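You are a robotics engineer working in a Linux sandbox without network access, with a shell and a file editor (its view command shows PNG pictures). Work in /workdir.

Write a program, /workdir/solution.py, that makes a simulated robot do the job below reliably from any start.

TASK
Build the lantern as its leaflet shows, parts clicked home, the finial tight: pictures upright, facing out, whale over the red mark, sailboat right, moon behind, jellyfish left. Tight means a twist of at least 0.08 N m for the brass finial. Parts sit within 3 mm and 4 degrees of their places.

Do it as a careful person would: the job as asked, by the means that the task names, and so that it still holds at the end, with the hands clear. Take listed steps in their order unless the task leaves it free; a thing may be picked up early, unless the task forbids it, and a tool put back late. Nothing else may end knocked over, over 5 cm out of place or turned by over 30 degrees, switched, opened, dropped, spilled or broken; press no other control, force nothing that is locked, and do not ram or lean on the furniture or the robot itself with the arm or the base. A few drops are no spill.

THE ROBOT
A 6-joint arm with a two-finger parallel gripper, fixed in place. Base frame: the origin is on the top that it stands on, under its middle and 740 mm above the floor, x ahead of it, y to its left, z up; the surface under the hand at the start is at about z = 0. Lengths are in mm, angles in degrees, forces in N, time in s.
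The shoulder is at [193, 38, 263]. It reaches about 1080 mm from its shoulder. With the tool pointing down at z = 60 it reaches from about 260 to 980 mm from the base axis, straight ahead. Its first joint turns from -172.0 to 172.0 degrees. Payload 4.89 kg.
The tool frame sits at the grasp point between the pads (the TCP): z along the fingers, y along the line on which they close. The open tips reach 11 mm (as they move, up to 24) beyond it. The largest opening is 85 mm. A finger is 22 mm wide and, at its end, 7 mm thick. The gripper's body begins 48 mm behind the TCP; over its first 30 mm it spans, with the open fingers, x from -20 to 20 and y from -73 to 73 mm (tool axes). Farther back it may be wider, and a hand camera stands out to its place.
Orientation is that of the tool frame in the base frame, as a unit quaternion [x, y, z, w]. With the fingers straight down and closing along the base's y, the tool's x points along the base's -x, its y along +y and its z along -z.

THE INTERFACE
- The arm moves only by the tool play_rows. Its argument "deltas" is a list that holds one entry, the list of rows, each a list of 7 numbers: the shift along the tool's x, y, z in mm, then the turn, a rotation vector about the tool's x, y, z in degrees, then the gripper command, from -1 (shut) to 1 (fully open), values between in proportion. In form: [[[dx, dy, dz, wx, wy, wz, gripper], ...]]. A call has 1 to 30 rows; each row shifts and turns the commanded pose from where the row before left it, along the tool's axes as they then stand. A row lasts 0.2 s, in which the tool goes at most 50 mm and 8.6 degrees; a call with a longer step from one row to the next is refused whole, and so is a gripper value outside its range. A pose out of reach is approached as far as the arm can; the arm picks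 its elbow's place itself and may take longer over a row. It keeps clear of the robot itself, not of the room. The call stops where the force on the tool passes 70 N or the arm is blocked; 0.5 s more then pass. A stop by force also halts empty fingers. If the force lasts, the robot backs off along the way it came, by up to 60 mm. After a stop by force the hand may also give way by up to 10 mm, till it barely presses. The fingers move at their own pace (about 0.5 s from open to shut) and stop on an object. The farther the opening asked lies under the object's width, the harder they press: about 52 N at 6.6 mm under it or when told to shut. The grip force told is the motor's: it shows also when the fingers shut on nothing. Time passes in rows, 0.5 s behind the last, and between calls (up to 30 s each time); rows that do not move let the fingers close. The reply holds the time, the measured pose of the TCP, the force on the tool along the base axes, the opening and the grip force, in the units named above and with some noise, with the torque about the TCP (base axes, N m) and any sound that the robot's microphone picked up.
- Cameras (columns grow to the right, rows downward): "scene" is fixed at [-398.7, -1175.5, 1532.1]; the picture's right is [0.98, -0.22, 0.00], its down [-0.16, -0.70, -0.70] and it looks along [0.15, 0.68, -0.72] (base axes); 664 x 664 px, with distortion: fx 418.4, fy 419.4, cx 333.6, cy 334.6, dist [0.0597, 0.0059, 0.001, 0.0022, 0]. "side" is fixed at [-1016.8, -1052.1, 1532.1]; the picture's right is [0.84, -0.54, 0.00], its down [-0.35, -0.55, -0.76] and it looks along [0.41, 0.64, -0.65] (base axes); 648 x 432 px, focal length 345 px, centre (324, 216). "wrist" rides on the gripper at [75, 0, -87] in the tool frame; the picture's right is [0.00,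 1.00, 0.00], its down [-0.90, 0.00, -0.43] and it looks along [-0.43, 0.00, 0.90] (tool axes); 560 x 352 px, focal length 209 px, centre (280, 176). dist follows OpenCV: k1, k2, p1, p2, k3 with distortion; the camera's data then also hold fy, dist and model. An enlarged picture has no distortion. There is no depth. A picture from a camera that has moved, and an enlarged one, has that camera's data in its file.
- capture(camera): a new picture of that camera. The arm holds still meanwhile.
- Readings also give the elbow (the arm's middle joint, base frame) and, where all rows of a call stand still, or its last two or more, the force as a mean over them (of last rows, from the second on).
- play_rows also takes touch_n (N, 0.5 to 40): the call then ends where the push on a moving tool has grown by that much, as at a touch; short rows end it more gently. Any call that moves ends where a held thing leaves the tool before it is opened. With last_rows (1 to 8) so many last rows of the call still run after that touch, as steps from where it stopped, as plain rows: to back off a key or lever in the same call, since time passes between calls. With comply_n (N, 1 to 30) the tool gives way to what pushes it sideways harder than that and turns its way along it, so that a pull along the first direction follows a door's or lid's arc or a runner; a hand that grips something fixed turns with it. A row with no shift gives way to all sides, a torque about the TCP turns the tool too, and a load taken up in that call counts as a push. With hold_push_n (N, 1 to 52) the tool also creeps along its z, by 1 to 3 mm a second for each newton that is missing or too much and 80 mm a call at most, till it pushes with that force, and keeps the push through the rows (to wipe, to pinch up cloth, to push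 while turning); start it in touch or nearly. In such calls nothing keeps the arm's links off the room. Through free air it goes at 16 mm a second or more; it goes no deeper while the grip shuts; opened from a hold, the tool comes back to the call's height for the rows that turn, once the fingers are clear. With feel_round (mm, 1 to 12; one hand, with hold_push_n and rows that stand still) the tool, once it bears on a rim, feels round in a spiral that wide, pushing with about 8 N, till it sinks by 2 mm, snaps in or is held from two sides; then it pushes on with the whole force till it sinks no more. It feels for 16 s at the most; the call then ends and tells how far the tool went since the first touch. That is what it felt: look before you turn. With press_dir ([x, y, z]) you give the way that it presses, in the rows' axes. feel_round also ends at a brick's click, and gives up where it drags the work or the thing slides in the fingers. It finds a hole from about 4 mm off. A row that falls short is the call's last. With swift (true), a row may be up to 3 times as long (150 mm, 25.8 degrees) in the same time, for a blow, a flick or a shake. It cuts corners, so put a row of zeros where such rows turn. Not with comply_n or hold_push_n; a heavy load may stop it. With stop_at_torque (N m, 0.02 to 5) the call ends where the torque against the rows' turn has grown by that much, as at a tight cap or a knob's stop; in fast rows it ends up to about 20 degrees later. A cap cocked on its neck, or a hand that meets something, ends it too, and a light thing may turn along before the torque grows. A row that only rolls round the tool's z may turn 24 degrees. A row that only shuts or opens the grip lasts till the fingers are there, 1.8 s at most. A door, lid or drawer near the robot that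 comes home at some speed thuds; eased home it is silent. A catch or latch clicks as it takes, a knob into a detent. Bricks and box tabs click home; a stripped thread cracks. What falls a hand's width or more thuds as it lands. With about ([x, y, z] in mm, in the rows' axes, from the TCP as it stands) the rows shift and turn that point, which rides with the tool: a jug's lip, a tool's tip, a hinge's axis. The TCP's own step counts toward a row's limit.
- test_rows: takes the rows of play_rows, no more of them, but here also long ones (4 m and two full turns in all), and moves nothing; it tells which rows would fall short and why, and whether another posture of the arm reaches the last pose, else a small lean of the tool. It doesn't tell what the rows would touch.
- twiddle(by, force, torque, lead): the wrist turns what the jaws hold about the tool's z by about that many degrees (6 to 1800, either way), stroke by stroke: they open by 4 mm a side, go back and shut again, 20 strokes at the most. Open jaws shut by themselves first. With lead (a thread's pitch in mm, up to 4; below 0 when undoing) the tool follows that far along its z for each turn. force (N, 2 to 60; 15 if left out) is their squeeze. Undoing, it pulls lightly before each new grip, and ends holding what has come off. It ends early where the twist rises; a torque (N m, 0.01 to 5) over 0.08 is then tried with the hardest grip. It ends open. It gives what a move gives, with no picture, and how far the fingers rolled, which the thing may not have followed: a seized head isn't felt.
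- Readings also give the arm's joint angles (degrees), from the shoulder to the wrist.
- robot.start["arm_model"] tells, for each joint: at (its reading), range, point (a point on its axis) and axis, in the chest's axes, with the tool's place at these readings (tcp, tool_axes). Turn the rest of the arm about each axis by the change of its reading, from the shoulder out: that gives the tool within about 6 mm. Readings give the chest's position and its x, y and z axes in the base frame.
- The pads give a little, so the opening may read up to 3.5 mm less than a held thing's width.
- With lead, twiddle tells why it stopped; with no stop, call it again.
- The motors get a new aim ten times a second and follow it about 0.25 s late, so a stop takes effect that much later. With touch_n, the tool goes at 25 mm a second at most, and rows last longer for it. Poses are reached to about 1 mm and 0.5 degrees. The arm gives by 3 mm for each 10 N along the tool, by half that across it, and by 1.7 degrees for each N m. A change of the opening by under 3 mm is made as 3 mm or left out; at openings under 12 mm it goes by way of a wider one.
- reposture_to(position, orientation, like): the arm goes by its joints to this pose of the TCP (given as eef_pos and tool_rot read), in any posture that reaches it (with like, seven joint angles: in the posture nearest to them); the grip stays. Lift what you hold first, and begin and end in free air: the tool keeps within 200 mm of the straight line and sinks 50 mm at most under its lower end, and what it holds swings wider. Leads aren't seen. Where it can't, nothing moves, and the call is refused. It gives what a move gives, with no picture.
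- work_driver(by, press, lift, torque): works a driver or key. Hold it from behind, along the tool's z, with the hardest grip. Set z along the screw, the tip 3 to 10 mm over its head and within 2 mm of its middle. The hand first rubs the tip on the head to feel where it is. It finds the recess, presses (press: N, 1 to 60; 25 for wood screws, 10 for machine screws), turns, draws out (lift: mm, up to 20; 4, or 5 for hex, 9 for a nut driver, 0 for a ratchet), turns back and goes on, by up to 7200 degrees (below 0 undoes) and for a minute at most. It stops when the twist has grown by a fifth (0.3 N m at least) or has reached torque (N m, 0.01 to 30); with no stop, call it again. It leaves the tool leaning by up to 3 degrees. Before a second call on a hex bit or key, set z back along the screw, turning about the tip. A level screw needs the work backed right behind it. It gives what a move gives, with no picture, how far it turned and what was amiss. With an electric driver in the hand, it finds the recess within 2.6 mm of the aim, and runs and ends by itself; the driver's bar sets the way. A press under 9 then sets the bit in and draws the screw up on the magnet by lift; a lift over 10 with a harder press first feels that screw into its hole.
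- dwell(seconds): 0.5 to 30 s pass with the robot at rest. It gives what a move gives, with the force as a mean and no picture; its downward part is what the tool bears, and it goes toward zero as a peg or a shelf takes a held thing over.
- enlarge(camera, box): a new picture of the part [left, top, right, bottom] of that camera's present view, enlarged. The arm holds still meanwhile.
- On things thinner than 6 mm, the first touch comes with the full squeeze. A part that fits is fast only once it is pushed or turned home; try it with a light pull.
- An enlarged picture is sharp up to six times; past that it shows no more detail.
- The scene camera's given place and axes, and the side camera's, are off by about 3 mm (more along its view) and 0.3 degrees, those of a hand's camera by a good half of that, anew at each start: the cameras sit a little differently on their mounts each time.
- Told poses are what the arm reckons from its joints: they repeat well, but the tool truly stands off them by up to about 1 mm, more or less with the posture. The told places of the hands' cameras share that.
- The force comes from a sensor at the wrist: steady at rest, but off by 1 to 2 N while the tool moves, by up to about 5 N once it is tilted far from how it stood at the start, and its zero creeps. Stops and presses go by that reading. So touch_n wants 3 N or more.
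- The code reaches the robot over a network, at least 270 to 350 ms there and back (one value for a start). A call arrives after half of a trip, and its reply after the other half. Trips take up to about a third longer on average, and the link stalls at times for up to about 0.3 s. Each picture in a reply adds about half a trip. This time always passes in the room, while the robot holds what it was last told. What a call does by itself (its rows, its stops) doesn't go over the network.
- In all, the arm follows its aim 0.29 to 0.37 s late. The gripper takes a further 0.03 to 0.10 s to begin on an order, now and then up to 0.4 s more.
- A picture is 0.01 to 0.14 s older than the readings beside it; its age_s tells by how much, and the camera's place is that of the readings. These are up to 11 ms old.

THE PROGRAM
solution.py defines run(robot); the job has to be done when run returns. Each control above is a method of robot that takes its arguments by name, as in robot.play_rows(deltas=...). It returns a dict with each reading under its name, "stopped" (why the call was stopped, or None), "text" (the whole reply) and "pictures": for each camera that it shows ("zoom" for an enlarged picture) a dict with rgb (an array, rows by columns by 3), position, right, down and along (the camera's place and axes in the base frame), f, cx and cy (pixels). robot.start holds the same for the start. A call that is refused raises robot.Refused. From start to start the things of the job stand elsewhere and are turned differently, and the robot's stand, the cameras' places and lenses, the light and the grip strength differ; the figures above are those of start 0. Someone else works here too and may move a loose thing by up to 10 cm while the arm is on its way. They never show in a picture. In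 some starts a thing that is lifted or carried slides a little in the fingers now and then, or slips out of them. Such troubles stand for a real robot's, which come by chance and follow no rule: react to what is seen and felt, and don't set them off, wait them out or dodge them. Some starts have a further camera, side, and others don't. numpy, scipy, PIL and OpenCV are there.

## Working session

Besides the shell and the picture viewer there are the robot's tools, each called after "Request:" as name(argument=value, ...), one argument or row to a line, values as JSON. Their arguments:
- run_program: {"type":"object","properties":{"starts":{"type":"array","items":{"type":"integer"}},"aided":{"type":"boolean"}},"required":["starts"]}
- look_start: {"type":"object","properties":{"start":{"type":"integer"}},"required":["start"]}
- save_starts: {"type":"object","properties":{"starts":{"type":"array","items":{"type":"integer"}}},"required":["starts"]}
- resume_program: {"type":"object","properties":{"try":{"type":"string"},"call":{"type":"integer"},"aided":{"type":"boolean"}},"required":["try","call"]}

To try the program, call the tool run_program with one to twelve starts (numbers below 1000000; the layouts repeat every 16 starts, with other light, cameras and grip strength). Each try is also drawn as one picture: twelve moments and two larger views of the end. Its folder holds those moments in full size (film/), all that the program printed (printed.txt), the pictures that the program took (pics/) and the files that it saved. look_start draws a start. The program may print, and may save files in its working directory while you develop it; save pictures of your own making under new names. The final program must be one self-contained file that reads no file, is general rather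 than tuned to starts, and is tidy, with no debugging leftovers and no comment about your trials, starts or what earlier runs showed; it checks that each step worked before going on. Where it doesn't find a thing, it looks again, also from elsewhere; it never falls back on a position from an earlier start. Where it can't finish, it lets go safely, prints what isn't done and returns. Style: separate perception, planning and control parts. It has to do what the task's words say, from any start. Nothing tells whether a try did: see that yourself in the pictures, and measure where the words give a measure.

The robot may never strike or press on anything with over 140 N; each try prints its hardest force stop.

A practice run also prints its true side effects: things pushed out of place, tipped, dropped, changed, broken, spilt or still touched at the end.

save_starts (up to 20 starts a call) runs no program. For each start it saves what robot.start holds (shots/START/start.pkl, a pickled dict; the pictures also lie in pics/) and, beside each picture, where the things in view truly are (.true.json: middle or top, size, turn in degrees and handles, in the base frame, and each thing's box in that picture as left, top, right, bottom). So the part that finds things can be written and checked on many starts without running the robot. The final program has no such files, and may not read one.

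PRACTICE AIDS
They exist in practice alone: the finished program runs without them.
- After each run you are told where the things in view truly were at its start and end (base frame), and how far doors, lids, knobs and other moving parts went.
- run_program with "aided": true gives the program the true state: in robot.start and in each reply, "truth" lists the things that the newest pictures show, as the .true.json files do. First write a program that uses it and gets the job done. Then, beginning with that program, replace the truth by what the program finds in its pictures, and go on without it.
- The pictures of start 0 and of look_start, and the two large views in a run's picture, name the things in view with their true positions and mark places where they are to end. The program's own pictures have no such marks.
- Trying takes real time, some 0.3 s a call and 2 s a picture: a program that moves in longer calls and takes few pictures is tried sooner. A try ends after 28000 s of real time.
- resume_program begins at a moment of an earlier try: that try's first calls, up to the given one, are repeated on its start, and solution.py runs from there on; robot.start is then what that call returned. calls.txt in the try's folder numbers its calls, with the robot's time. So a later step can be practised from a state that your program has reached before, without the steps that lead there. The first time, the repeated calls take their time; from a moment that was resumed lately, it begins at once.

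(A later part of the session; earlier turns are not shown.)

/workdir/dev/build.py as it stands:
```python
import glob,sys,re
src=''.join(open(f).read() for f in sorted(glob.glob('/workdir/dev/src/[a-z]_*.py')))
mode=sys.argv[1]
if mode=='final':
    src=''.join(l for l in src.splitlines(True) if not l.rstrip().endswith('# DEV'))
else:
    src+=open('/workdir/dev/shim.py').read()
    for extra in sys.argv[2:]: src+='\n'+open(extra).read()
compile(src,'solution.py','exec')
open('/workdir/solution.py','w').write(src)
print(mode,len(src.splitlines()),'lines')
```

```bash
cd /workdir/dev; cat src/f_planning.py
```

```text
# ----------------------------------------------------------------------------
# Planning
# ----------------------------------------------------------------------------

COLUMN = np.array([60.0, 0.0, 263.0])   # the first joint's axis, at the shoulder's height
WRIST_OFFSET, TOOL_LENGTH = 134.0, 242.0
MAX_LEAN = 68.0         # of the tool, from straight down
MAX_SWING = 108.0       # of the first joint, before the shoulder meets the robot's pillar
STAND_OFF = 45.0        # from where the hand comes in to a grip, along its fingers
LOOSE_HEIGHT = 68.0     # a loose part that has been moved unseen may stand this high


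def pointing_down(yaw):
    """At yaw 0 the camera is on the -x side of the hand."""
    return turn(Z, yaw) @ np.diag([-1.0, 1.0, -1.0])


def lean_of(tool):
    return np.degrees(np.arccos(np.clip(-tool[..., 2, 2], -1, 1)))


def wrist_of(position, along):
    """The wrist's centre, the elbow's axis and the direction of the last link but one."""
    centre = position - TOOL_LENGTH * along
    dx, dy = centre[..., 0] - COLUMN[0], centre[..., 1] - COLUMN[1]
    bearing = np.arctan2(dy, dx) - np.arcsin(np.minimum(1.0, WRIST_OFFSET / np.hypot(dx, dy)))
    axis = np.stack([-np.sin(bearing), np.cos(bearing), 0 * bearing], -1)
    return centre, axis, unit(np.cross(along, axis))


def roll_of(tool):
    """The angle of the arm's last joint."""
    link = wrist_of(tool[..., :3, 3], tool[..., :3, 2])[2]
    return np.degrees(np.arctan2((link * tool[..., :3, 1]).sum(-1), -(link * tool[..., :3, 0]).sum(-1)))


def strain(tool):
    """How awkward a pose (or each of many) is for the arm; infinite if the joints can't take it."""
    centre, axis, link = wrist_of(tool[..., :3, 3], tool[..., :3, 2])
    lean, swung = lean_of(tool), np.degrees(np.arccos(axis[..., 1]))
    stretch = np.linalg.norm(centre - 100 * link - WRIST_OFFSET * axis - COLUMN, axis=-1)
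    possible = ((np.abs(roll_of(tool)) < 172) & (np.abs((tool[..., :3, 2] * axis).sum(-1)) < 0.85)
                & (lean < MAX_LEAN) & (swung < MAX_SWING) & (stretch > 145) & (stretch < 800))
    return np.where(possible, lean ** 2 / 40 + 10 * np.maximum(0.0, swung - MAX_SWING + 4), np.inf)


def links_clear(tool, relief):
    """Whether the wrist's links stay clear of the things."""
    centre, axis, link = wrist_of(tool[:3, 3], tool[:3, 2])
    joints = np.array([centre - 100 * link - k * axis for k in (-12, 40, 90, 140, 180)])
    return relief.lack(joints[:, None] + grid((-40, 0, 40), (-40, 0, 40), (-60,)), "wide").max() < 0


def line(start, goal, step):
    """Poses along a straight way. The last joint turns evenly, and so never through its stop."""
    lean = rotvec(swing(start[:3, 2], goal[:3, 2]))
    first, last = roll_of(start), roll_of(goal)
    count = max(1, int(np.ceil(np.linalg.norm(goal[:3, 3] - start[:3, 3]) / step)))
    while True:
        poses = [start]
        for share in np.arange(1, count + 1) / count:
            position = start[:3, 3] + share * (goal[:3, 3] - start[:3, 3])
            along = turn(lean, share * np.linalg.norm(lean)) @ start[:3, 2]
            x = -turn(along, first + share * (last - first)) @ wrist_of(position, along)[2]
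            poses.append(pose(position, np.c_[x, np.cross(along, x), along]))
        largest = max(np.linalg.norm(rotvec(a[:3, :3].T @ b[:3, :3])) for a, b in zip(poses, poses[1:]))
        if largest < 8.3:
            return poses[1:]
        count = int(count * largest / 8.3) + 1


WRIST_SKIN = np.vstack([solid.skin(14.0) for solid in WRIST])


@functools.lru_cache(maxsize=None)
def finger_skin(opening):
    return np.vstack([solid.skin(3.0) for solid in fingers(opening)[:4]] + [s.skin(6.0) for s in fingers(opening)[4:]])


def headroom_lacking(tool, relief, opening, load=None, floor=0.0):
    """How far the hand with its load has to rise to be well clear of everything, and of a floor."""
    points = [WRIST_SKIN, finger_skin(round(opening))]
    if load is not None:
        points.append(apply(load.T, load.shape.skin))
    points = apply(tool, np.vstack(points))
    return max(relief.lack(points, "wide"), floor - points[:, 2].min()) + 12.0


def route(start, goal, relief, openings, load=None):
    """Corners of a way: up as far as the things in between call for, across, and down."""
    def at_height(tool, z):
        return shifted(tool, (z - tool[2, 3]) * Z)

    floor = LOOSE_HEIGHT if np.linalg.norm((goal - start)[:2, 3]) > 60 else 0.0
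    level = max(headroom_lacking(tool, relief, opening, load, floor) for opening in set(openings)
                for tool in [at_height(start, 0)] + line(at_height(start, 0), at_height(goal, 0), 12.0))
    return [at_height(start, max(level, start[2, 3])), at_height(goal, max(level, goal[2, 3])), goal]


def viewpoint(target, distance, yaw, aside=0.0, ahead=12.0):
    """The tool pose from which the camera sees the target ahead of its nadir and to its side."""
    R = pointing_down(yaw)
    sight = unit([-np.tan(np.radians(ahead)), np.tan(np.radians(aside)), 1.0])
    return pose(target - R @ (CAMERA + distance * sight), R)


def easy_yaw(point, yaw, period):
    """Of the yaws that differ by the period, the one that suits the wrist and keeps the camera off the leaflet."""
    def effort(option):
        roll = roll_of(pose(point, pointing_down(option)))
        return abs(roll + 50) + 1000 * (abs(roll) > 160)
    return min(yaw + np.arange(0, 360, period), key=effort)


def stereo_views(things, obstacles, relief, yaws):
    """Two tool poses from which the camera sees much of the things, from different sides.

    The first of the yaws is kept unless another one gives a much better sight.
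    """
    corners = np.vstack([apply(thing.T, thing.shape.corners) for thing in things])
    target, radius = (corners.min(0) + corners.max(0)) / 2, np.linalg.norm(np.ptp(corners, axis=0)) / 2
    points = apply(things[0].T, things[0].shape.skin[::len(things[0].shape.skin) // 60 + 1])
    pairs = []
    for yaw in yaws:
        options = []
        for aside in (-27, 27, -14, 14, 0, -38, 38):
            distance = max(170, 115 + 1.5 * radius)
            while headroom_lacking(viewpoint(target, distance, yaw, aside), relief, 85) > 0:
                distance += 10
            tool = viewpoint(target, distance, yaw, aside)
            hidden = np.any([thing.hides(points, apply(tool, CAMERA)) for thing in obstacles], axis=0)
            if abs(roll_of(tool)) < 173:
                options.append((hidden.mean() + distance / 1500 + min(strain(tool), 60) / 100, aside, tool))
        pairs += [(a[0] + b[0] + abs(abs(a[1] - b[1]) - 54) / 300 + abs(a[1] + b[1]) / 1000 + 0.3 * (yaw != yaws[0]),
                   [a[2], b[2]]) for a, b in itertools.combinations(options, 2) if abs(a[1] - b[1]) > 20]
    return [pair for _, pair in sorted(pairs, key=lambda entry: entry[0])]


class Pinch:
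    """Two opposite faces of a part that the pads can take.

    centre lies between them, axis is their normal and face their half width and height.
    The tips may reach as far as depth beyond the centre, and the pads have to cover the least area.
    """

    def __init__(self, centre, axis, width, face, depth, least, final=True):
        self.centre, self.axis, self.width = np.array(centre), axis, width
        self.depth, self.least, self.final = depth, least, final
        spread = grid(np.linspace(-face[0], face[0], 5), np.arange(-face[1], face[1] + 0.1))
        self.face = self.centre + spread[:, :1] * np.cross(Z, axis) + spread[:, 1:] * Z
        self.cell, self.thin = 2 * face[0] / 5, face[0] < 2

    def grip(self, lean):
        """The tool's pose in the part's frame. At a lean of 0 the fingers come from the part's top."""
        along = turn(self.axis, lean) @ -Z
        return pose(self.centre + (self.depth - tip_depth(self.width)) * along,
                    np.c_[np.cross(self.axis, along), self.axis, along])

    def area(self, grip):
        """How much of a face the pad covers. A thin face counts only if the pad reaches across it."""
        x, _, z = apply(inverse(grip), self.face).T
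        tip = tip_depth(self.width)
        covered = ((np.abs(x) < 11) & (z < tip) & (z > tip - 36)).reshape(5, -1)
        return 0.0 if self.thin and covered.any(1).sum() < 4 else self.cell * covered.sum()


def directions(count):
    return [turn(Z, 360 * k / count) @ X for k in range(count)]


PINCHES = {
    PUCK: [Pinch((0, 0, 10), axis, 42, (2, 9), depth, 20, depth < 0)
           for depth in (-0.6, 9) for axis in directions(ROUND)],
    POST: [Pinch((0, 0, z), axis, 14, (7, min(14, 96 - z, z - 10)), 10, 70, 30 < z < 90)
           for z in (82, 68, 55, 42, 93, 28, 16) for axis in directions(4)],
    PANEL: [Pinch((0, 0, z), axis, 3, (20, 13), 10, 100, z > 70) for z in (75, 13) for axis in (X, -X)]
    + [Pinch((0, 0, z), axis, PANEL_WIDTH, (1.5, 12), 10, 3, False) for axis in (Y, -Y) for z in (75, 58, 30, 13)]
    + [Pinch((0, y, z), axis, 3, (9, 9), 8, 100, False)
       for y in (28, -28) for z in (78.5, 44, 9.5) for axis in (X, -X)],
    FRAME: [Pinch((x, y, 4.5), sign * unit((x, y, 0)), FRAME_BAR, (20, 4.5), 9, 110)
            for x, y in sides(54 - FRAME_BAR / 2) for sign in (1, -1)],
    ROOF: [Pinch((0, 0, 44), axis, 26, (13, 7), 5.5, 180) for axis in directions(4)],
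    FINIAL: [Pinch((0, 0, 10), axis, 22, (2, 4.5), 7, 18) for axis in directions(ROUND)],
}


class Transfer:
    """A way to take a part and put it somewhere: the grip, and the openings before and after."""

    def __init__(self, part, target, grip, width, opening, release, effort):
        self.part, self.target, self.grip, self.effort = part, target, grip, effort
        self.width, self.opening, self.release = width, opening, release

    @property
    def pick(self):
        return self.part.T @ self.grip

    @property
    def place(self):
        return self.target @ self.grip

    def turn_part(self, flip):
        """Takes into account that the part's frame is another one than was thought."""
        self.part, self.target = Thing(self.part.shape, self.part.T @ flip), self.target @ flip
        self.grip = inverse(flip) @ self.grip


class Drag:
    """A way to slide a part: the tool's pose with the shut tips on it, and the shift."""

    def __init__(self, tool, shift):
        self.tool, self.shift = tool, shift


def alike(a, b):
    return np.linalg.norm((a - b)[:3, 3]) < 10 and np.linalg.norm(rotvec(a[:3, :3].T @ b[:3, :3])) < 20


def stood_off(tool, distance=STAND_OFF):
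    return tool @ pose((0, 0, -distance))


class Planner:
    """Plans how one kind of part can be moved among the things of a relief."""

    def __init__(self, shape, relief):
        self.shape, self.relief, self.accesses = shape, relief, {}
        kinds = list(itertools.product(PINCHES[shape], range(-180, 180, 9)))
        self.pinches = [pinch for pinch, _ in kinds]
        self.grips = np.array([pinch.grip(lean) for pinch, lean in kinds])
        self.dislike = np.abs([pinch.centre - self.pinches[0].centre for pinch in self.pinches]) @ (0, 0, 0.5)
        if shape is PANEL:
            self.dislike += [2 * abs(pinch.centre[1]) for pinch in self.pinches]
        # A final grip puts the part into its seat. All but a post are taken squarely from their top for that.
        self.final = np.array([pinch.final and (lean == 0 or shape is POST) for pinch, lean in kinds])

    def hand_clear(self, tool, opening):
        return (self.relief.lack(apply(tool, WRIST_SKIN), "wide") < -2
                and self.relief.lack(apply(tool, finger_skin(opening))) < 0.2)

    def access(self, T, k):
        """For grip k on the part at this pose: how far the tips stay back, and the opening. None if it is barred."""
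        key = (T.tobytes(), k)
        if key not in self.accesses:
            clear = links_clear(T @ self.grips[k], self.relief)
            self.accesses[key] = self._access(T, self.pinches[k], self.grips[k]) if clear else None
        return self.accesses[key]

    def _access(self, T, pinch, grip):
        spare = -0.2 if self.shape is PANEL else 0.8
        tips = np.vstack([finger_skin(min(85, round(pinch.width + gap))) for gap in (0, 5)])
        tips, back = tips[tips[:, 2] > tip_depth(pinch.width) - 25], 0.0
        for _ in range(4):
            lack = (self.relief.lack(apply(T @ stood_off(grip, back), tips)) + spare) / -(T @ grip)[2, 2]
            if lack < 0.1:
                break
            back += lack
        grip = stood_off(grip, back)
        if lack > 0.1 or pinch.area(grip) < pinch.least:
            return None
        for opening in (min(85, round(pinch.width + gap)) for gap in (18, 13, 8, 5)):
            if all(self.hand_clear(stood_off(T @ grip, way), opening) for way in (0.3, 15, 30, 45)):
                own = apply(inverse(grip), self.shape.skin)
                fits = all(solid.distance(own).min() > 0.5 for solid in fingers(round(pinch.width))[4:] + WRIST)
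                return (back, opening) if fits else None
        return None

    def pick_efforts(self, part):
        """The effort of each grip, things in the way aside."""
        picks = part.T @ self.grips
        cant = np.abs(picks[:, 2, 1])
        efforts = strain(picks) + 150 * cant + 0.1 * np.abs(roll_of(picks) + 50) + self.dislike
        return np.where((cant < 0.62) | (self.shape is PANEL), efforts, np.inf)

    def freedom(self, part):
        """In how many ways the part can be gripped."""
        return sum(bool(self.access(part.T, k)) for k in np.flatnonzero(self.pick_efforts(part) < 150))

    def transfers(self, part, targets, final=False):
        """Yields workable transfers to any of the targets, the easiest first."""
        part = part.levelled()
        efforts = self.pick_efforts(part)
        usable = np.flatnonzero(np.isfinite(efforts) & (self.final | (not final)))
        if len(targets) > 50:
            usable = np.array([k for k in usable if self.access(part.T, k)], int)
        picks, places = part.T @ self.grips[usable], np.reshape(targets, (-1, 1, 4, 4)) @ self.grips[usable]
        spin = np.degrees(np.arccos(np.clip((picks[:, :3, 1] * places[..., :3, 1]).sum(-1), -1, 1)))
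        way = np.linalg.norm(picks[:, :3, 3] - places[..., :3, 3], axis=-1)
        efforts = efforts[usable] + strain(places) + 0.15 * spin + 0.03 * way
        options = np.argwhere(np.isfinite(efforts) & (np.abs(places[..., 2, 1]) < 0.1))
        for t, g in options[np.argsort(efforts[tuple(options.T)])]:
            k, width = usable[g], self.pinches[usable[g]].width
            there = self.access(targets[t], k)
            here = there and self.access(part.T, k)
            if here:
                yield Transfer(part, targets[t], stood_off(self.grips[k], max(here[0], there[0])), width,
                               here[1], min(there[1], width + 13), efforts[t, g])

    def stands(self, places, seats):
        """Those of the places from which the part can go straight into its seat."""
        verdicts = {}
        for T in places:
            key = (T[:3, 3].round().tobytes(), round(yaw_of(T)) % (360 // self.shape.fold))
            if key not in verdicts:
                verdicts[key] = any(self.transfers(Thing(self.shape, T), seats, True))
            if verdicts[key]:
                yield T

    def detours(self, part, rests, stands, seats):
        """Transfers to resting places from which the part can go on to a stand or its seat, the easiest first.

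        After them come those to where it can be gripped in the most ways.
        """
        firsts, plans = {}, []
        for transfer in self.transfers(part, rests):
            if firsts.setdefault(transfer.target.tobytes(), transfer) is transfer:
                there = Thing(self.shape, transfer.target)
                onward = next(itertools.chain(self.transfers(there, seats, True), self.transfers(there, stands)), None)
                plans += [(transfer.effort + 2 * onward.effort, transfer)] if onward else []
            if len(plans) > 14 or len(firsts) > 150:
                break
        yield from (transfer for _, transfer in sorted(plans, key=lambda plan: plan[0]))
        yield from sorted(firsts.values(), key=lambda transfer: -self.freedom(Thing(self.shape, transfer.target)))

    def stopovers(self, part, places, rests):
        """Transfers to those of the places from which the part can be laid down."""
        yield from self.transfers(part, [T for T in places if any(self.transfers(Thing(self.shape, T), rests))])

    def drags(self, part, rests, ground):
        """Yields drags over the ground to where the part can be taken, the shortest first, then those into the open."""
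        def clear(tool):
            return strain(tool) < 80 and links_clear(tool, self.relief) and self.hand_clear(tool, 0)

        def crowding(thing):
            ring = thing.middle + np.vstack([circle(0, 2 * (self.shape.radius + gap)) for gap in (0, 20, 40)])
            return np.clip(self.relief.lack(ring[:, None]), 0, 20).mean()

        skin, top = apply(part.T, self.shape.skin), Relief([part], part.middle)
        spots = np.unique(np.round((skin - part.middle)[:, :2] / 14) * 14, axis=0) + part.middle[:2]
        spots = [spot for spot in spots if top.lack(np.array([[*spot, 0.0]]), "inner") > 0]
        tips = finger_skin(0)[finger_skin(0)[:, 2] > tip_depth(0) - 8]
        tools = [pose((*spot, 0), turn(axis, lean) @ pointing_down(yaw)) for spot in spots for yaw in range(0, 360, 45)
                 for axis, lean in [(X, 0)] + list(itertools.product(directions(8), (25, 48)))]
        tools = [stood_off(tool, tip_depth(0)) for tool in tools]
        tools = [shifted(tool, top.lack(apply(tool, tips), "exact") * Z) for tool in tools]
        tools.sort(key=lambda tool: strain(tool) + np.linalg.norm(apply(tool, tip_depth(0) * Z) - part.middle))
        tools = list(itertools.islice((tool for tool in tools if clear(tool) and clear(stood_off(tool))), 30))
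        stopgaps = []
        for shift in (way * direction for way in (25, 50, 80, 120, 170) for direction in directions(12)):
            sweep = np.linspace(0, 1, int(np.linalg.norm(shift) / 6) + 1)[1:, None] * shift
            if ground.lack(skin + sweep[:, None], "inner").max() < 1.0:
                tool = next((tool for tool in tools if all(clear(shifted(tool, by)) for by in sweep[::-3])), None)
                moved = Thing(self.shape, shifted(part.T, shift)).at_rest(ground).levelled()
                if tool is not None and self.freedom(moved) > 1 and any(self.transfers(moved, rests)):
                    yield Drag(tool, shift)
                elif tool is not None and crowding(moved) < crowding(part) - 2:
                    stopgaps.append((crowding(moved), Drag(tool, shift)))
        yield from (drag for _, drag in sorted(stopgaps, key=lambda entry: entry[0]))


def free_spots(shape, relief, jig, near, count):
    """Level places with room for the part, near a point and apart from each other."""
    size = 2 * int(max(0.7 * shape.radius, 24)) + 1
    kernel = np.ones((size, size), np.uint8)
    high, low = cv2.dilate(relief.exact, kernel), cv2.erode(relief.exact, kernel)
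    crowd = cv2.dilate(relief.exact, np.ones((size + 70, size + 70), np.uint8))
    spots = apply(jig.T, grid(np.arange(-150, 141, 10), np.arange(-370, 281, 10), [0]))
    x, y = np.round(spots[:, :2] - relief.origin).astype(int).T
    spots[:, 2] = high[x, y]
    effort = np.linalg.norm(spots - near, axis=1) + 2 * crowd[x, y]
    usable = (high[x, y] - low[x, y] < 0.5) & (high[x, y] < jig.T[2, 3] + 1)
    chosen = []
    for spot in spots[usable][np.argsort(effort[usable])]:
        if len(chosen) < count and all(np.linalg.norm(spot - other) > 55 for other in chosen):
            chosen.append(spot)
    return chosen


def resting_places(shape, relief, spots):
    """Poses in which the shape rests at one of the spots, turned all ways."""
    poses = []
    for spot, tilt, yaw in itertools.product(spots, shape.rests, range(0, 360, 30)):
        R = turn(Z, yaw) @ turn(Y, tilt)
        below = (shape.corners @ R.T)[:, 2].min()
        poses.append(pose(spot - (R @ shape.middle) * (1, 1, 0) - below * Z, R))
    return [T for T in poses if relief.lack(apply(T, shape.skin), "wide") < 0.5]
```

```bash
cd /workdir/dev; sed -n 278,374p src/h_job.py; cat shim.py; cat t18.py; cat t31.py
```

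```text
        self.fastened = set()

    def choose(self, transfers, relief):
        """The first of the transfers that the arm can carry out, or None. One that failed before comes last."""
        def reachable(tool, way):
            if not any(alike(tool, other) for other in refused) and self.hand.can_reach(way):
                return True
            refused.append(tool)
            return False

        refused, fallback = [], None
        for transfer in itertools.islice(transfers, 300):
            repeated = any(alike(transfer.pick, tool) for tool in self.failed)
            if repeated and fallback:
                continue
            load = Thing(transfer.part.shape, inverse(transfer.grip))
            there = self.scene.way_to(stood_off(transfer.pick), transfer.opening) + [transfer.pick]
            onward = route(transfer.pick, transfer.place, relief, (transfer.width,), load) + [stood_off(transfer.place)]
            if reachable(transfer.pick, there) and reachable(transfer.place, there + onward):
                if not repeated:
                    return transfer
                fallback = transfer
        return fallback

    def plan(self, step, part):
        """The part's next transfer: into the lantern if it can, or else to a place that brings it nearer to that.

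        If it can't be gripped, the answer is a drag, or None.
        """
        def flipped(poses, flips):
            return [T @ flip for T in poses for flip in flips]

        scene, shape, relief = self.scene, step.shape, self.scene.relief(step.name)
        planner, seats, mouths = Planner(shape, relief), scene.seat_of(step).twins(), []
        self.visited.append(part)
        rests = [T for T in resting_places(shape, relief, free_spots(shape, relief, scene.jig, part.middle, 10))
                 if all(max(Thing(shape, T).error(old)) > 20 for old in self.visited)]
        holders = [T for place in scene.holders(shape, step.name) for T in place.twins()]
        stands = list(planner.stands([T for T in rests if tilt_of(T) < 1], seats)) + holders
        if shape is PANEL:
            # Taken by its edges, a panel can only be started in its grooves. If unread, either end may be its top.
            ends = HALF_TURNS[:1] if step.name in scene.read else HALF_TURNS[::2]
            mouths = flipped([shifted(seats[0], rise * Z) for rise in RISES], ends)
            stands += [shifted(bay.T, rise * Z) for bay in scene.seats(PANEL, step.name) for rise in RISES]
            stands = flipped(flipped(stands, ends), HALF_TURNS[:2])
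            seats = seats if step.name in scene.read else []
        for transfers in (planner.transfers(part, seats, True), planner.transfers(part, mouths),
                          planner.transfers(part, stands), planner.detours(part, rests, mouths + stands, seats),
                          planner.stopovers(part, flipped(holders, HALF_TURNS[2:]) if shape is PANEL else [], rests)):
            transfer = self.choose(transfers, relief)
            if transfer:
                return transfer
        for drag in planner.drags(part, rests, scene.relief(step.name, "leaflet")):
            way = scene.way_to(stood_off(drag.tool), 0) + [drag.tool, shifted(drag.tool, drag.shift)]
            if not any(alike(drag.tool, tool) for tool in self.failed) and self.hand.can_reach(way):
                return drag
        return None

    def drag(self, name, drag):
        """Slides a part along under the shut finger tips."""
        hand, scene = self.hand, self.scene
        self.failed.append(drag.tool)
        scene.travel(stood_off(drag.tool), 0)
        hand.settle(stood_off(drag.tool, 10))
        hand.feel(14 * hand.pose[:3, 2], 4, 1.5)
        hand.nudge(-2 * Z)
        start = hand.pose[:3, 3]
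        hand.feel(drag.shift, 18, 5.0)
        part = scene.parts.pop(name).moved(pose((hand.pose[:3, 3] - start) * (1, 1, 0)))
        scene.parts[name] = part.at_rest(scene.relief("leaflet"))
        hand.move(stood_off(hand.aim), step=15.0)

    def make_room(self, step, part):
        """Takes away a loose neighbour that keeps the hand from the part. A post that stands is used first instead."""
        scene = self.scene
        loose = [name for name, other in scene.parts.items()
                 if other.shape in PINCHES and name not in scene.built + [step.name]]
        for name in sorted(loose, key=lambda name: np.linalg.norm(scene.parts[name].middle - part.middle))[:5]:
            other = scene.parts[name]
            if other.shape is step.shape is POST and tilt_of(other.T) < 10 < tilt_of(part.T):
                scene.parts[name], scene.parts[step.name] = part, other
                return
            if Planner(step.shape, scene.relief(step.name, name)).freedom(part.levelled()):
                errand, relief = Step(name, other.shape, "base", None, 0), scene.relief(name)
                score, other, views = scene.examine(errand, name, other)
                if score < FAIR:
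                    return
                scene.parts[name] = other
                spots = free_spots(other.shape, relief, scene.jig, other.middle, 30)
                rests = resting_places(other.shape, relief, spots)
                stands = [T for T in rests if tilt_of(T) < 1 and np.linalg.norm(T[:3, 3] - part.middle) > 150]
                stands += [holder.T @ flip for holder in scene.holders(other.shape)
                           for flip in (HALF_TURNS if other.shape is PANEL else [np.eye(4)])]
                transfer = self.choose(Planner(other.shape, relief).transfers(other, stands), relief)
                if transfer:
                    note("make room", name, Thing(other.shape, transfer.target))  # DEV
                    self.pick(errand, transfer, views)


# ---- development shim (not part of the final program)
import pickle as _pickle, time as _time
_LOG = None; _HAND = None; _N = [0]; _TRUTH = {}
def _fmt(x):
    if isinstance(x, Thing): return f'[{x.middle[0]:.1f} {x.middle[1]:.1f} {x.middle[2]:.1f} y{yaw_of(x.T):.1f} t{tilt_of(x.T):.1f}]'
    if isinstance(x, np.ndarray) and x.shape == (4, 4): return f'<{x[0,3]:.1f} {x[1,3]:.1f} {x[2,3]:.1f} lean{lean_of(x):.0f} roll{roll_of(x):.0f}>'
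    if isinstance(x, np.ndarray): return '(' + ' '.join(f'{v:.2f}' for v in x.ravel()) + ')'
    if isinstance(x, (float, np.floating)): return f'{x:.2f}'
    return str(x)
def note(*a):
    global _LOG
    if _LOG is None: _LOG = open('log.txt', 'w')
    print(*[_fmt(x) for x in a], file=_LOG, flush=True)
def note_reply(hand, r):
    global _HAND
    _HAND = hand
    skip = ('clock', 'eef_pos', 'tool_rot', 'ft_force', 'torque:', 'opening', 'gripper_force', 'joint', 'elbow', 'chest', 'truth', 'mean force', 'stopped in row')
    extra = [l[:150] for l in r['text'].split('\n') if l and not l.startswith(skip) and not r.get('pictures')]
    _TRUTH['now'] = r.get('truth') or _TRUTH.get('now') or []
    note('      .', r['clock'], hand.pose, hand.pose[:3, 3] - hand.aim[:3, 3], 'F', r['ft_force'], 'T', r['torque'], 'o', r['opening'], 'g', r['gripper_force'], (r['stopped'] or '')[:60], 'PIC' if r.get('pictures') else '', *extra)
def note_picture(hand, r, pic):
    note('      .  pic', told_place(pic)[:3, 3] - apply(hand.pose, hand.told_mount[:3, 3]))
    _TRUTH['now'] = r.get('truth') or _TRUTH.get('now') or []
def _near(thing):
    ts = [t for t in _TRUTH.get('now', []) if 'jig' not in t['name'] and 'leaflet' not in t['name']]
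    key = {PUCK: 'puck', POST: 'post', PANEL: 'panel', FRAME: 'frame', ROOF: 'roof', FINIAL: 'finial', BASE: 'base'}.get(thing.shape, '?')
    ts = [t for t in ts if key in t['name']]
    return min(ts, key=lambda t: np.linalg.norm(thing.middle - t['centre'])) if ts else None
_NAMES = {v: k for k, v in list(globals().items()) if isinstance(v, Shape)}
def keep(tag, views, thing=None, known=()):
    _N[0] += 1
    t = thing and _near(thing)
    if t: note('   truth', t['name'], t['centre'], t['yaw'], t['tilt'], '#', _N[0])
    data = dict(views=[dict(png=cv2.imencode('.png', v.rgb)[1], f=v.focal, c=v.centre, told=v.told, tool=v.tool, opening=v.opening) for v in views],
                mount=_HAND.mount, new=True, thing=thing and (_NAMES[thing.shape], thing.T), known=[(_NAMES[k.shape], k.T) for k in known], truth=_TRUTH.get('now'))
    with open(f'k{_N[0]:03d}_{tag.replace(" ", "_")}.pkl', 'wb') as f: _pickle.dump(data, f)
def dev_truth(hand, pat):
    r = hand.robot.capture(camera='scene')
    for t in r.get('truth', []):
        if pat in t['name']: note('   truth', t['name'], t['centre'], t['yaw'], t['tilt'], t['foot_top_z'])
# offline coverage of the planner for parts that fell near their way
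exec(open('/workdir/dev/off.py').read())
import collections
exec(open('/workdir/dev/world.py').read())
def settle(shape,relief,xy,R,rng):
    skin=shape.skin-shape.middle
    def z(R,xy): return relief.lack(skin@np.swapaxes(R,-1,-2)+np.concatenate([xy,0*xy[...,:1]],-1)[...,None,:],'exact')
    best=z(R,xy)
    for it in range(60):
        s=6*0.95**it; Rs=random_turns(rng,40,(s,s,s*.2))@R; xs=xy+rng.normal(0,s*.15,(40,2)); zs=z(Rs,xs)+0.3*np.linalg.norm(xs-xy,axis=1); k=zs.argmin()
        if zs[k]<best: R,xy,best=Rs[k],xs[k],z(Rs[k],xs[k])
    return Thing(shape,pose(np.r_[xy,best]-R@shape.middle,R))
def case(name,seed):
    rng=np.random.default_rng(seed)
    nm=name if name not in('post','panel') else rng.choice([s.name for s in STEPS if name in s.name])
    layout=int(rng.integers(16)); scene,step=world(nm,layout); jig,P=nominal()
    home=P[nm].middle if nm in P else np.array(layout_truth(layout)[{'finial':'brass finial','LED puck':'led puck','roof':'lantern roof'}[nm]]['centre'])
    relief=Relief(list(scene.parts.values()),jig.middle)
    while True:
        f=0 if rng.random()<.35 else rng.random(); a=rng.uniform(0,6.28); yaw=rng.uniform(0,360); r=rng.uniform(20,80)
        if f==0 and step.shape is PANEL: side=rng.integers(2); a=side*np.pi+rng.normal(0,.2); r=rng.uniform(45,65); yaw=180*side+rng.normal(0,12)
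        xy=(home+f*(scene.seat_of(step).middle-home))[:2]+r*np.array([np.cos(a),np.sin(a)])
        R=turn(Z,yaw)@turn(Y,rng.choice(step.shape.rests if step.shape is not ROOF else (0,)))
        part=settle(step.shape,relief,xy,R,rng)
        if part.middle[2]<62 and apply(part.T,step.shape.corners)[:,0].max()<450 and np.isfinite(part.intrusion(scene.known())): return scene,step,part
if __name__=='__main__':
    name=sys.argv[1]; C=collections.Counter(); worst=0; bad=[]
    for seed in (range(int(sys.argv[2]),int(sys.argv[3])) if sys.argv[2]!='only' else map(int,sys.argv[3:])):
        scene,step,part=case(name,seed)
        t0=time.time(); chain=simulate(scene,step,part); worst=max(worst,time.time()-t0); C[chain]+=1
        if chain.endswith('X'): print(seed,step.name,np.round(part.middle),'axis',part.T[:3,2].round(2),'y',part.T[:3,1].round(2),chain,flush=True); bad.append(seed)
    print(dict(C.most_common()),'failed',len(bad),*bad,'worst time',round(worst))
# contact sheet of a run's own pictures: t31.py run first last [cols]
import sys,glob,cv2,numpy as np,json
d='/workdir/runs/'+sys.argv[1]; a,b=int(sys.argv[2]),int(sys.argv[3]); cols=int(sys.argv[4]) if len(sys.argv)>4 else 7
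fs=sorted(glob.glob(d+'/pics/*.png'),key=lambda f:int(f.split('/')[-1].split('_')[0]))
fs=[f for f in fs if not f.split('/')[-1].startswith('000')]
calls=[l.split() for l in open(d+'/calls.txt') if l.split()[3] in('enlarge','capture')]
ims=[]
for f,c in zip(fs,calls):
    if a<=int(c[0])<=b:
        im=cv2.resize(cv2.imread(f),(280,176),interpolation=cv2.INTER_AREA); cv2.putText(im,c[0],(2,14),0,.5,(0,0,255),2); ims.append(im)
M=np.zeros(((len(ims)+cols-1)//cols*176,cols*280,3),np.uint8)
for k,i in enumerate(ims): M[k//cols*176:k//cols*176+176,k%cols*280:k%cols*280+280]=i
cv2.imwrite('/tmp/m.png',M); print(len(ims))
```

```bash
cd /workdir; cat runs/025_start207/printed.txt; ls runs/025_start207; ls runs/025_start207/pics | tail -5; ls runs/025_start207/film; tail -5 runs/025_start207/calls.txt | cut -c1-300
```

```text
The lantern is built.
calls.txt
film
film.png
pics
printed.txt
solution.py
498_zoom.png
520_zoom.json
520_zoom.png
522_zoom.json
522_zoom.png
00_0s.png
01_56s.png
02_84s.png
03_127s.png
04_180s.png
05_250s.png
06_315s.png
07_436s.png
08_617s.png
09_805s.png
10_893s.png
11_1094s.png
467 1083.6 s enlarge
468 1087.0 s play_rows
469 1087.3 s enlarge
470 1092.6 s play_rows
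471 1093.8 s play_rows
```

```bash
cd /workdir/dev; python3 - <<'E'
import cv2,numpy as np,glob
ims=[]
for r in ('025_start207','025_start209'):
    fs=sorted(glob.glob(f'/workdir/runs/{r}/pics/*.png'),key=lambda f:int(f.split('/')[-1].split('_')[0]))
    print(r,len(fs))
E
python3 t31.py 025_start207 330 400 5; cp /tmp/m.png /tmp/m207.png; tail -1 ../runs/025_start209/calls.txt; python3 t31.py 025_start209 320 390 5; cp /tmp/m.png /tmp/m209.png; (python3 t18.py panel 0 40 > /tmp/t18_panel.txt 2>&1 &)
```

```text
025_start207 109
025_start209 105
15
468 1037.6 s play_rows
19
```

View /tmp/m207.png

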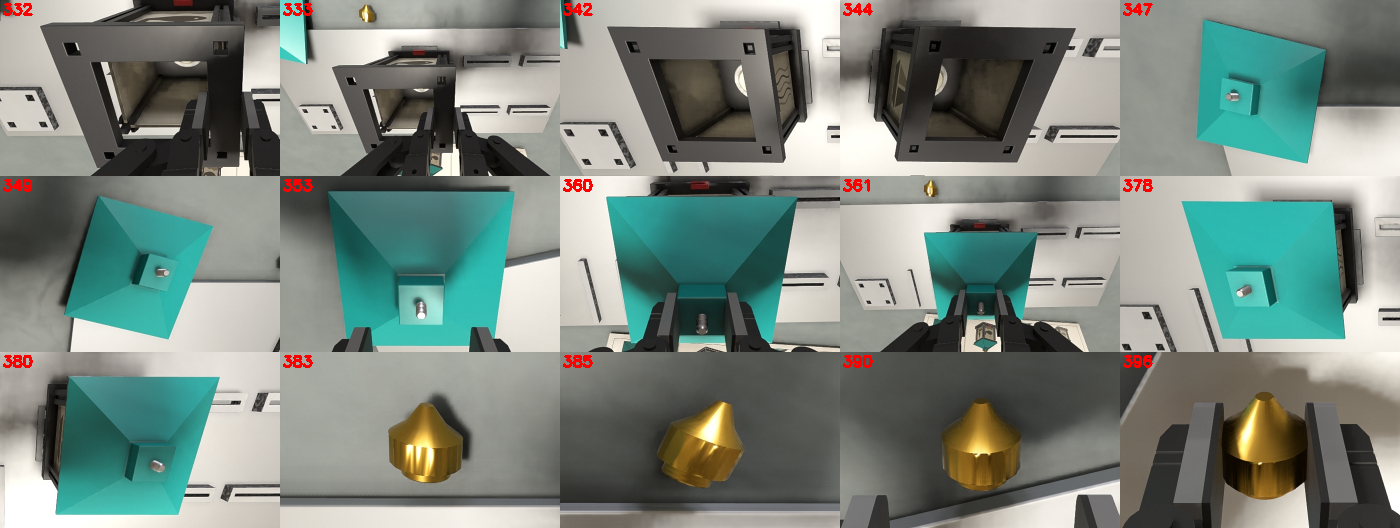

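View /tmp/m209.png

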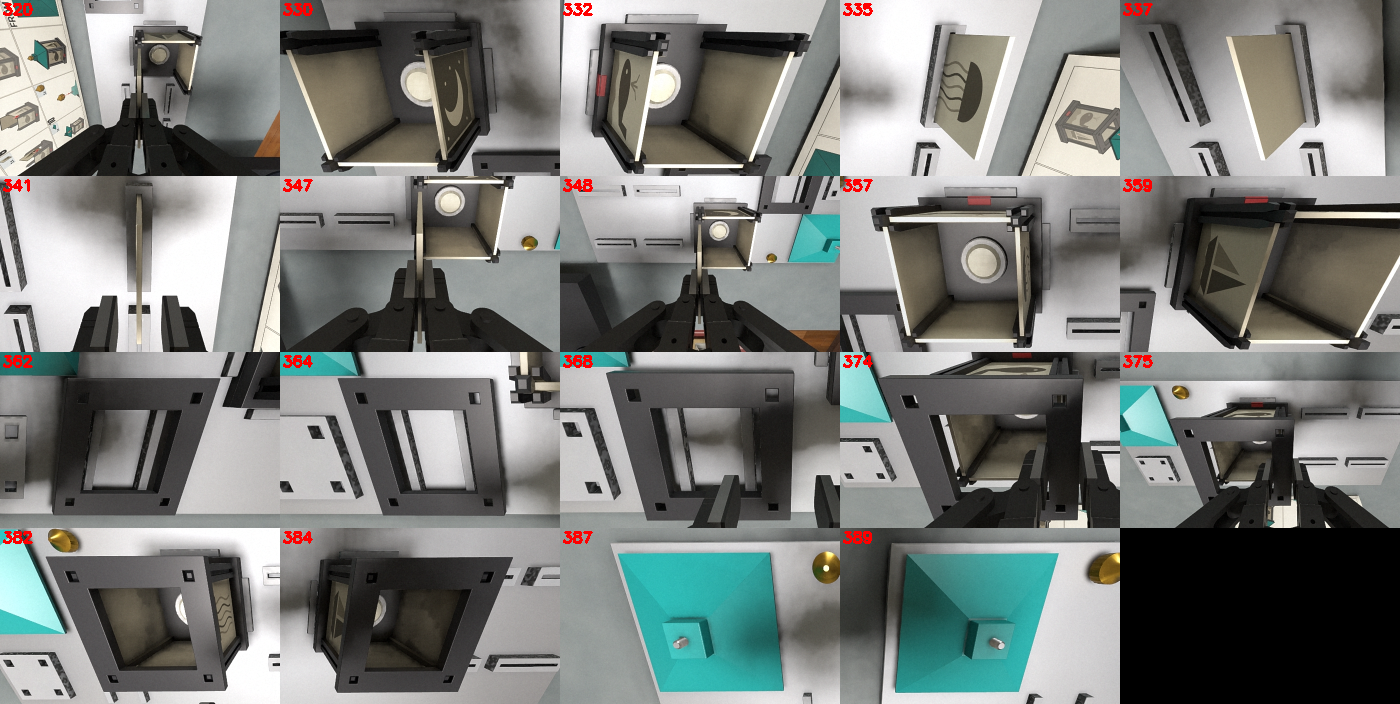

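```bash
sleep 420; cat /tmp/t18_panel.txt; pgrep -f t18.py
```

```text
14 whale panel [ 231. -476.   49.] axis [-0.63 -0.73 -0.26] y [ 0.78 -0.61 -0.14] X
24 sailboat panel [ 244. -479.   52.] axis [-0.47  0.87  0.12] y [ 0.72  0.46 -0.52] X
35 whale panel [ 222. -479.   40.] axis [0.7  0.72 0.  ] y [-0.68  0.66 -0.3 ] X
{'llF': 12, 'F': 11, 'lF': 4, 'X': 3, 'llRF': 2, 'lBF': 2, 'dF': 1, 'ddllBF': 1, 'HF': 1, 'lRF': 1, 'llBF': 1, 'lllF': 1} failed 3 14 24 35 worst time 8
```

```bash
cd /workdir/dev; cat off.py | head -20; cmp ../solution.py final_v1.py && echo same
```

```text
import glob,pickle,sys,time
src=''.join(open(f).read() for f in sorted(glob.glob('/workdir/dev/src/[a-z]_*.py')))
exec(compile(src,'SRC','exec'))
open('/tmp/SRC.py','w').write(src)
def load(f): return pickle.load(open(f,'rb'))
def oldview(f,mount=np.eye(4),opening=85):
    p=load(f); T=pose(p['eef'],Rotation.from_quat(p['rot']).as_matrix()); v=View(p,T,opening,mount@inverse(T)@told_place(p)); v.truth=p.get('truth'); return v
def draw(view,things,others=(),sc=2,gamma=.8,crop=None):
    im=cv2.resize((255*(view.rgb[...,::-1]/255.)**gamma).astype(np.uint8),None,fx=sc,fy=sc,interpolation=cv2.INTER_CUBIC)
    for th in things:
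        pts,_,off,w=match_edges(th,view,.5,[o for o in others if o is not th])
        for q,o,ww in zip(view.project(pts),off,w):
            ok=ww>0 and abs(o)<max(1,.45*view.scale(th.middle))
            cv2.circle(im,(int(q[0]*sc*8-4),int(q[1]*sc*8-4)),8,(0,255,0) if ok else (0,0,255),-1,cv2.LINE_AA,3)
    if crop:
        u,v=view.project(things[0].middle)*sc; u=int(np.clip(u-crop/2,0,im.shape[1]-crop)); v=int(np.clip(v-crop/2,0,im.shape[0]-crop)); im=im[v:v+crop,u:u+crop]
    return im
def sheet(ims,cols,out='/tmp/m.png'):
    h=max(i.shape[0] for i in ims); w=max(i.shape[1] for i in ims); M=np.zeros(((len(ims)+cols-1)//cols*h,cols*w,3),np.uint8)
    for k,i in enumerate(ims): M[k//cols*h:k//cols*h+i.shape[0],k%cols*w:k%cols*w+i.shape[1]]=i
same
```

```bash
cd /workdir/dev; sed 's#/workdir/dev/src/#/workdir/dev/src_v6/#' off.py > /tmp/off_v6.py; sed 's#/workdir/dev/off.py#/tmp/off_v6.py#' t18.py > /tmp/t18_v6.py; timeout 300 python3 /tmp/t18_v6.py panel only 14 24 35; python3 build.py dev x_drop.py
```

```text
14 whale panel [ 231. -476.   49.] axis [-0.63 -0.73 -0.26] y [ 0.78 -0.61 -0.14] X
24 sailboat panel [ 244. -479.   52.] axis [-0.47  0.87  0.12] y [ 0.72  0.46 -0.52] X
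35 whale panel [ 222. -479.   40.] axis [0.7  0.72 0.  ] y [-0.68  0.66 -0.3 ] X
{'X': 3} failed 3 14 24 35 worst time 2
dev 2217 lines
```

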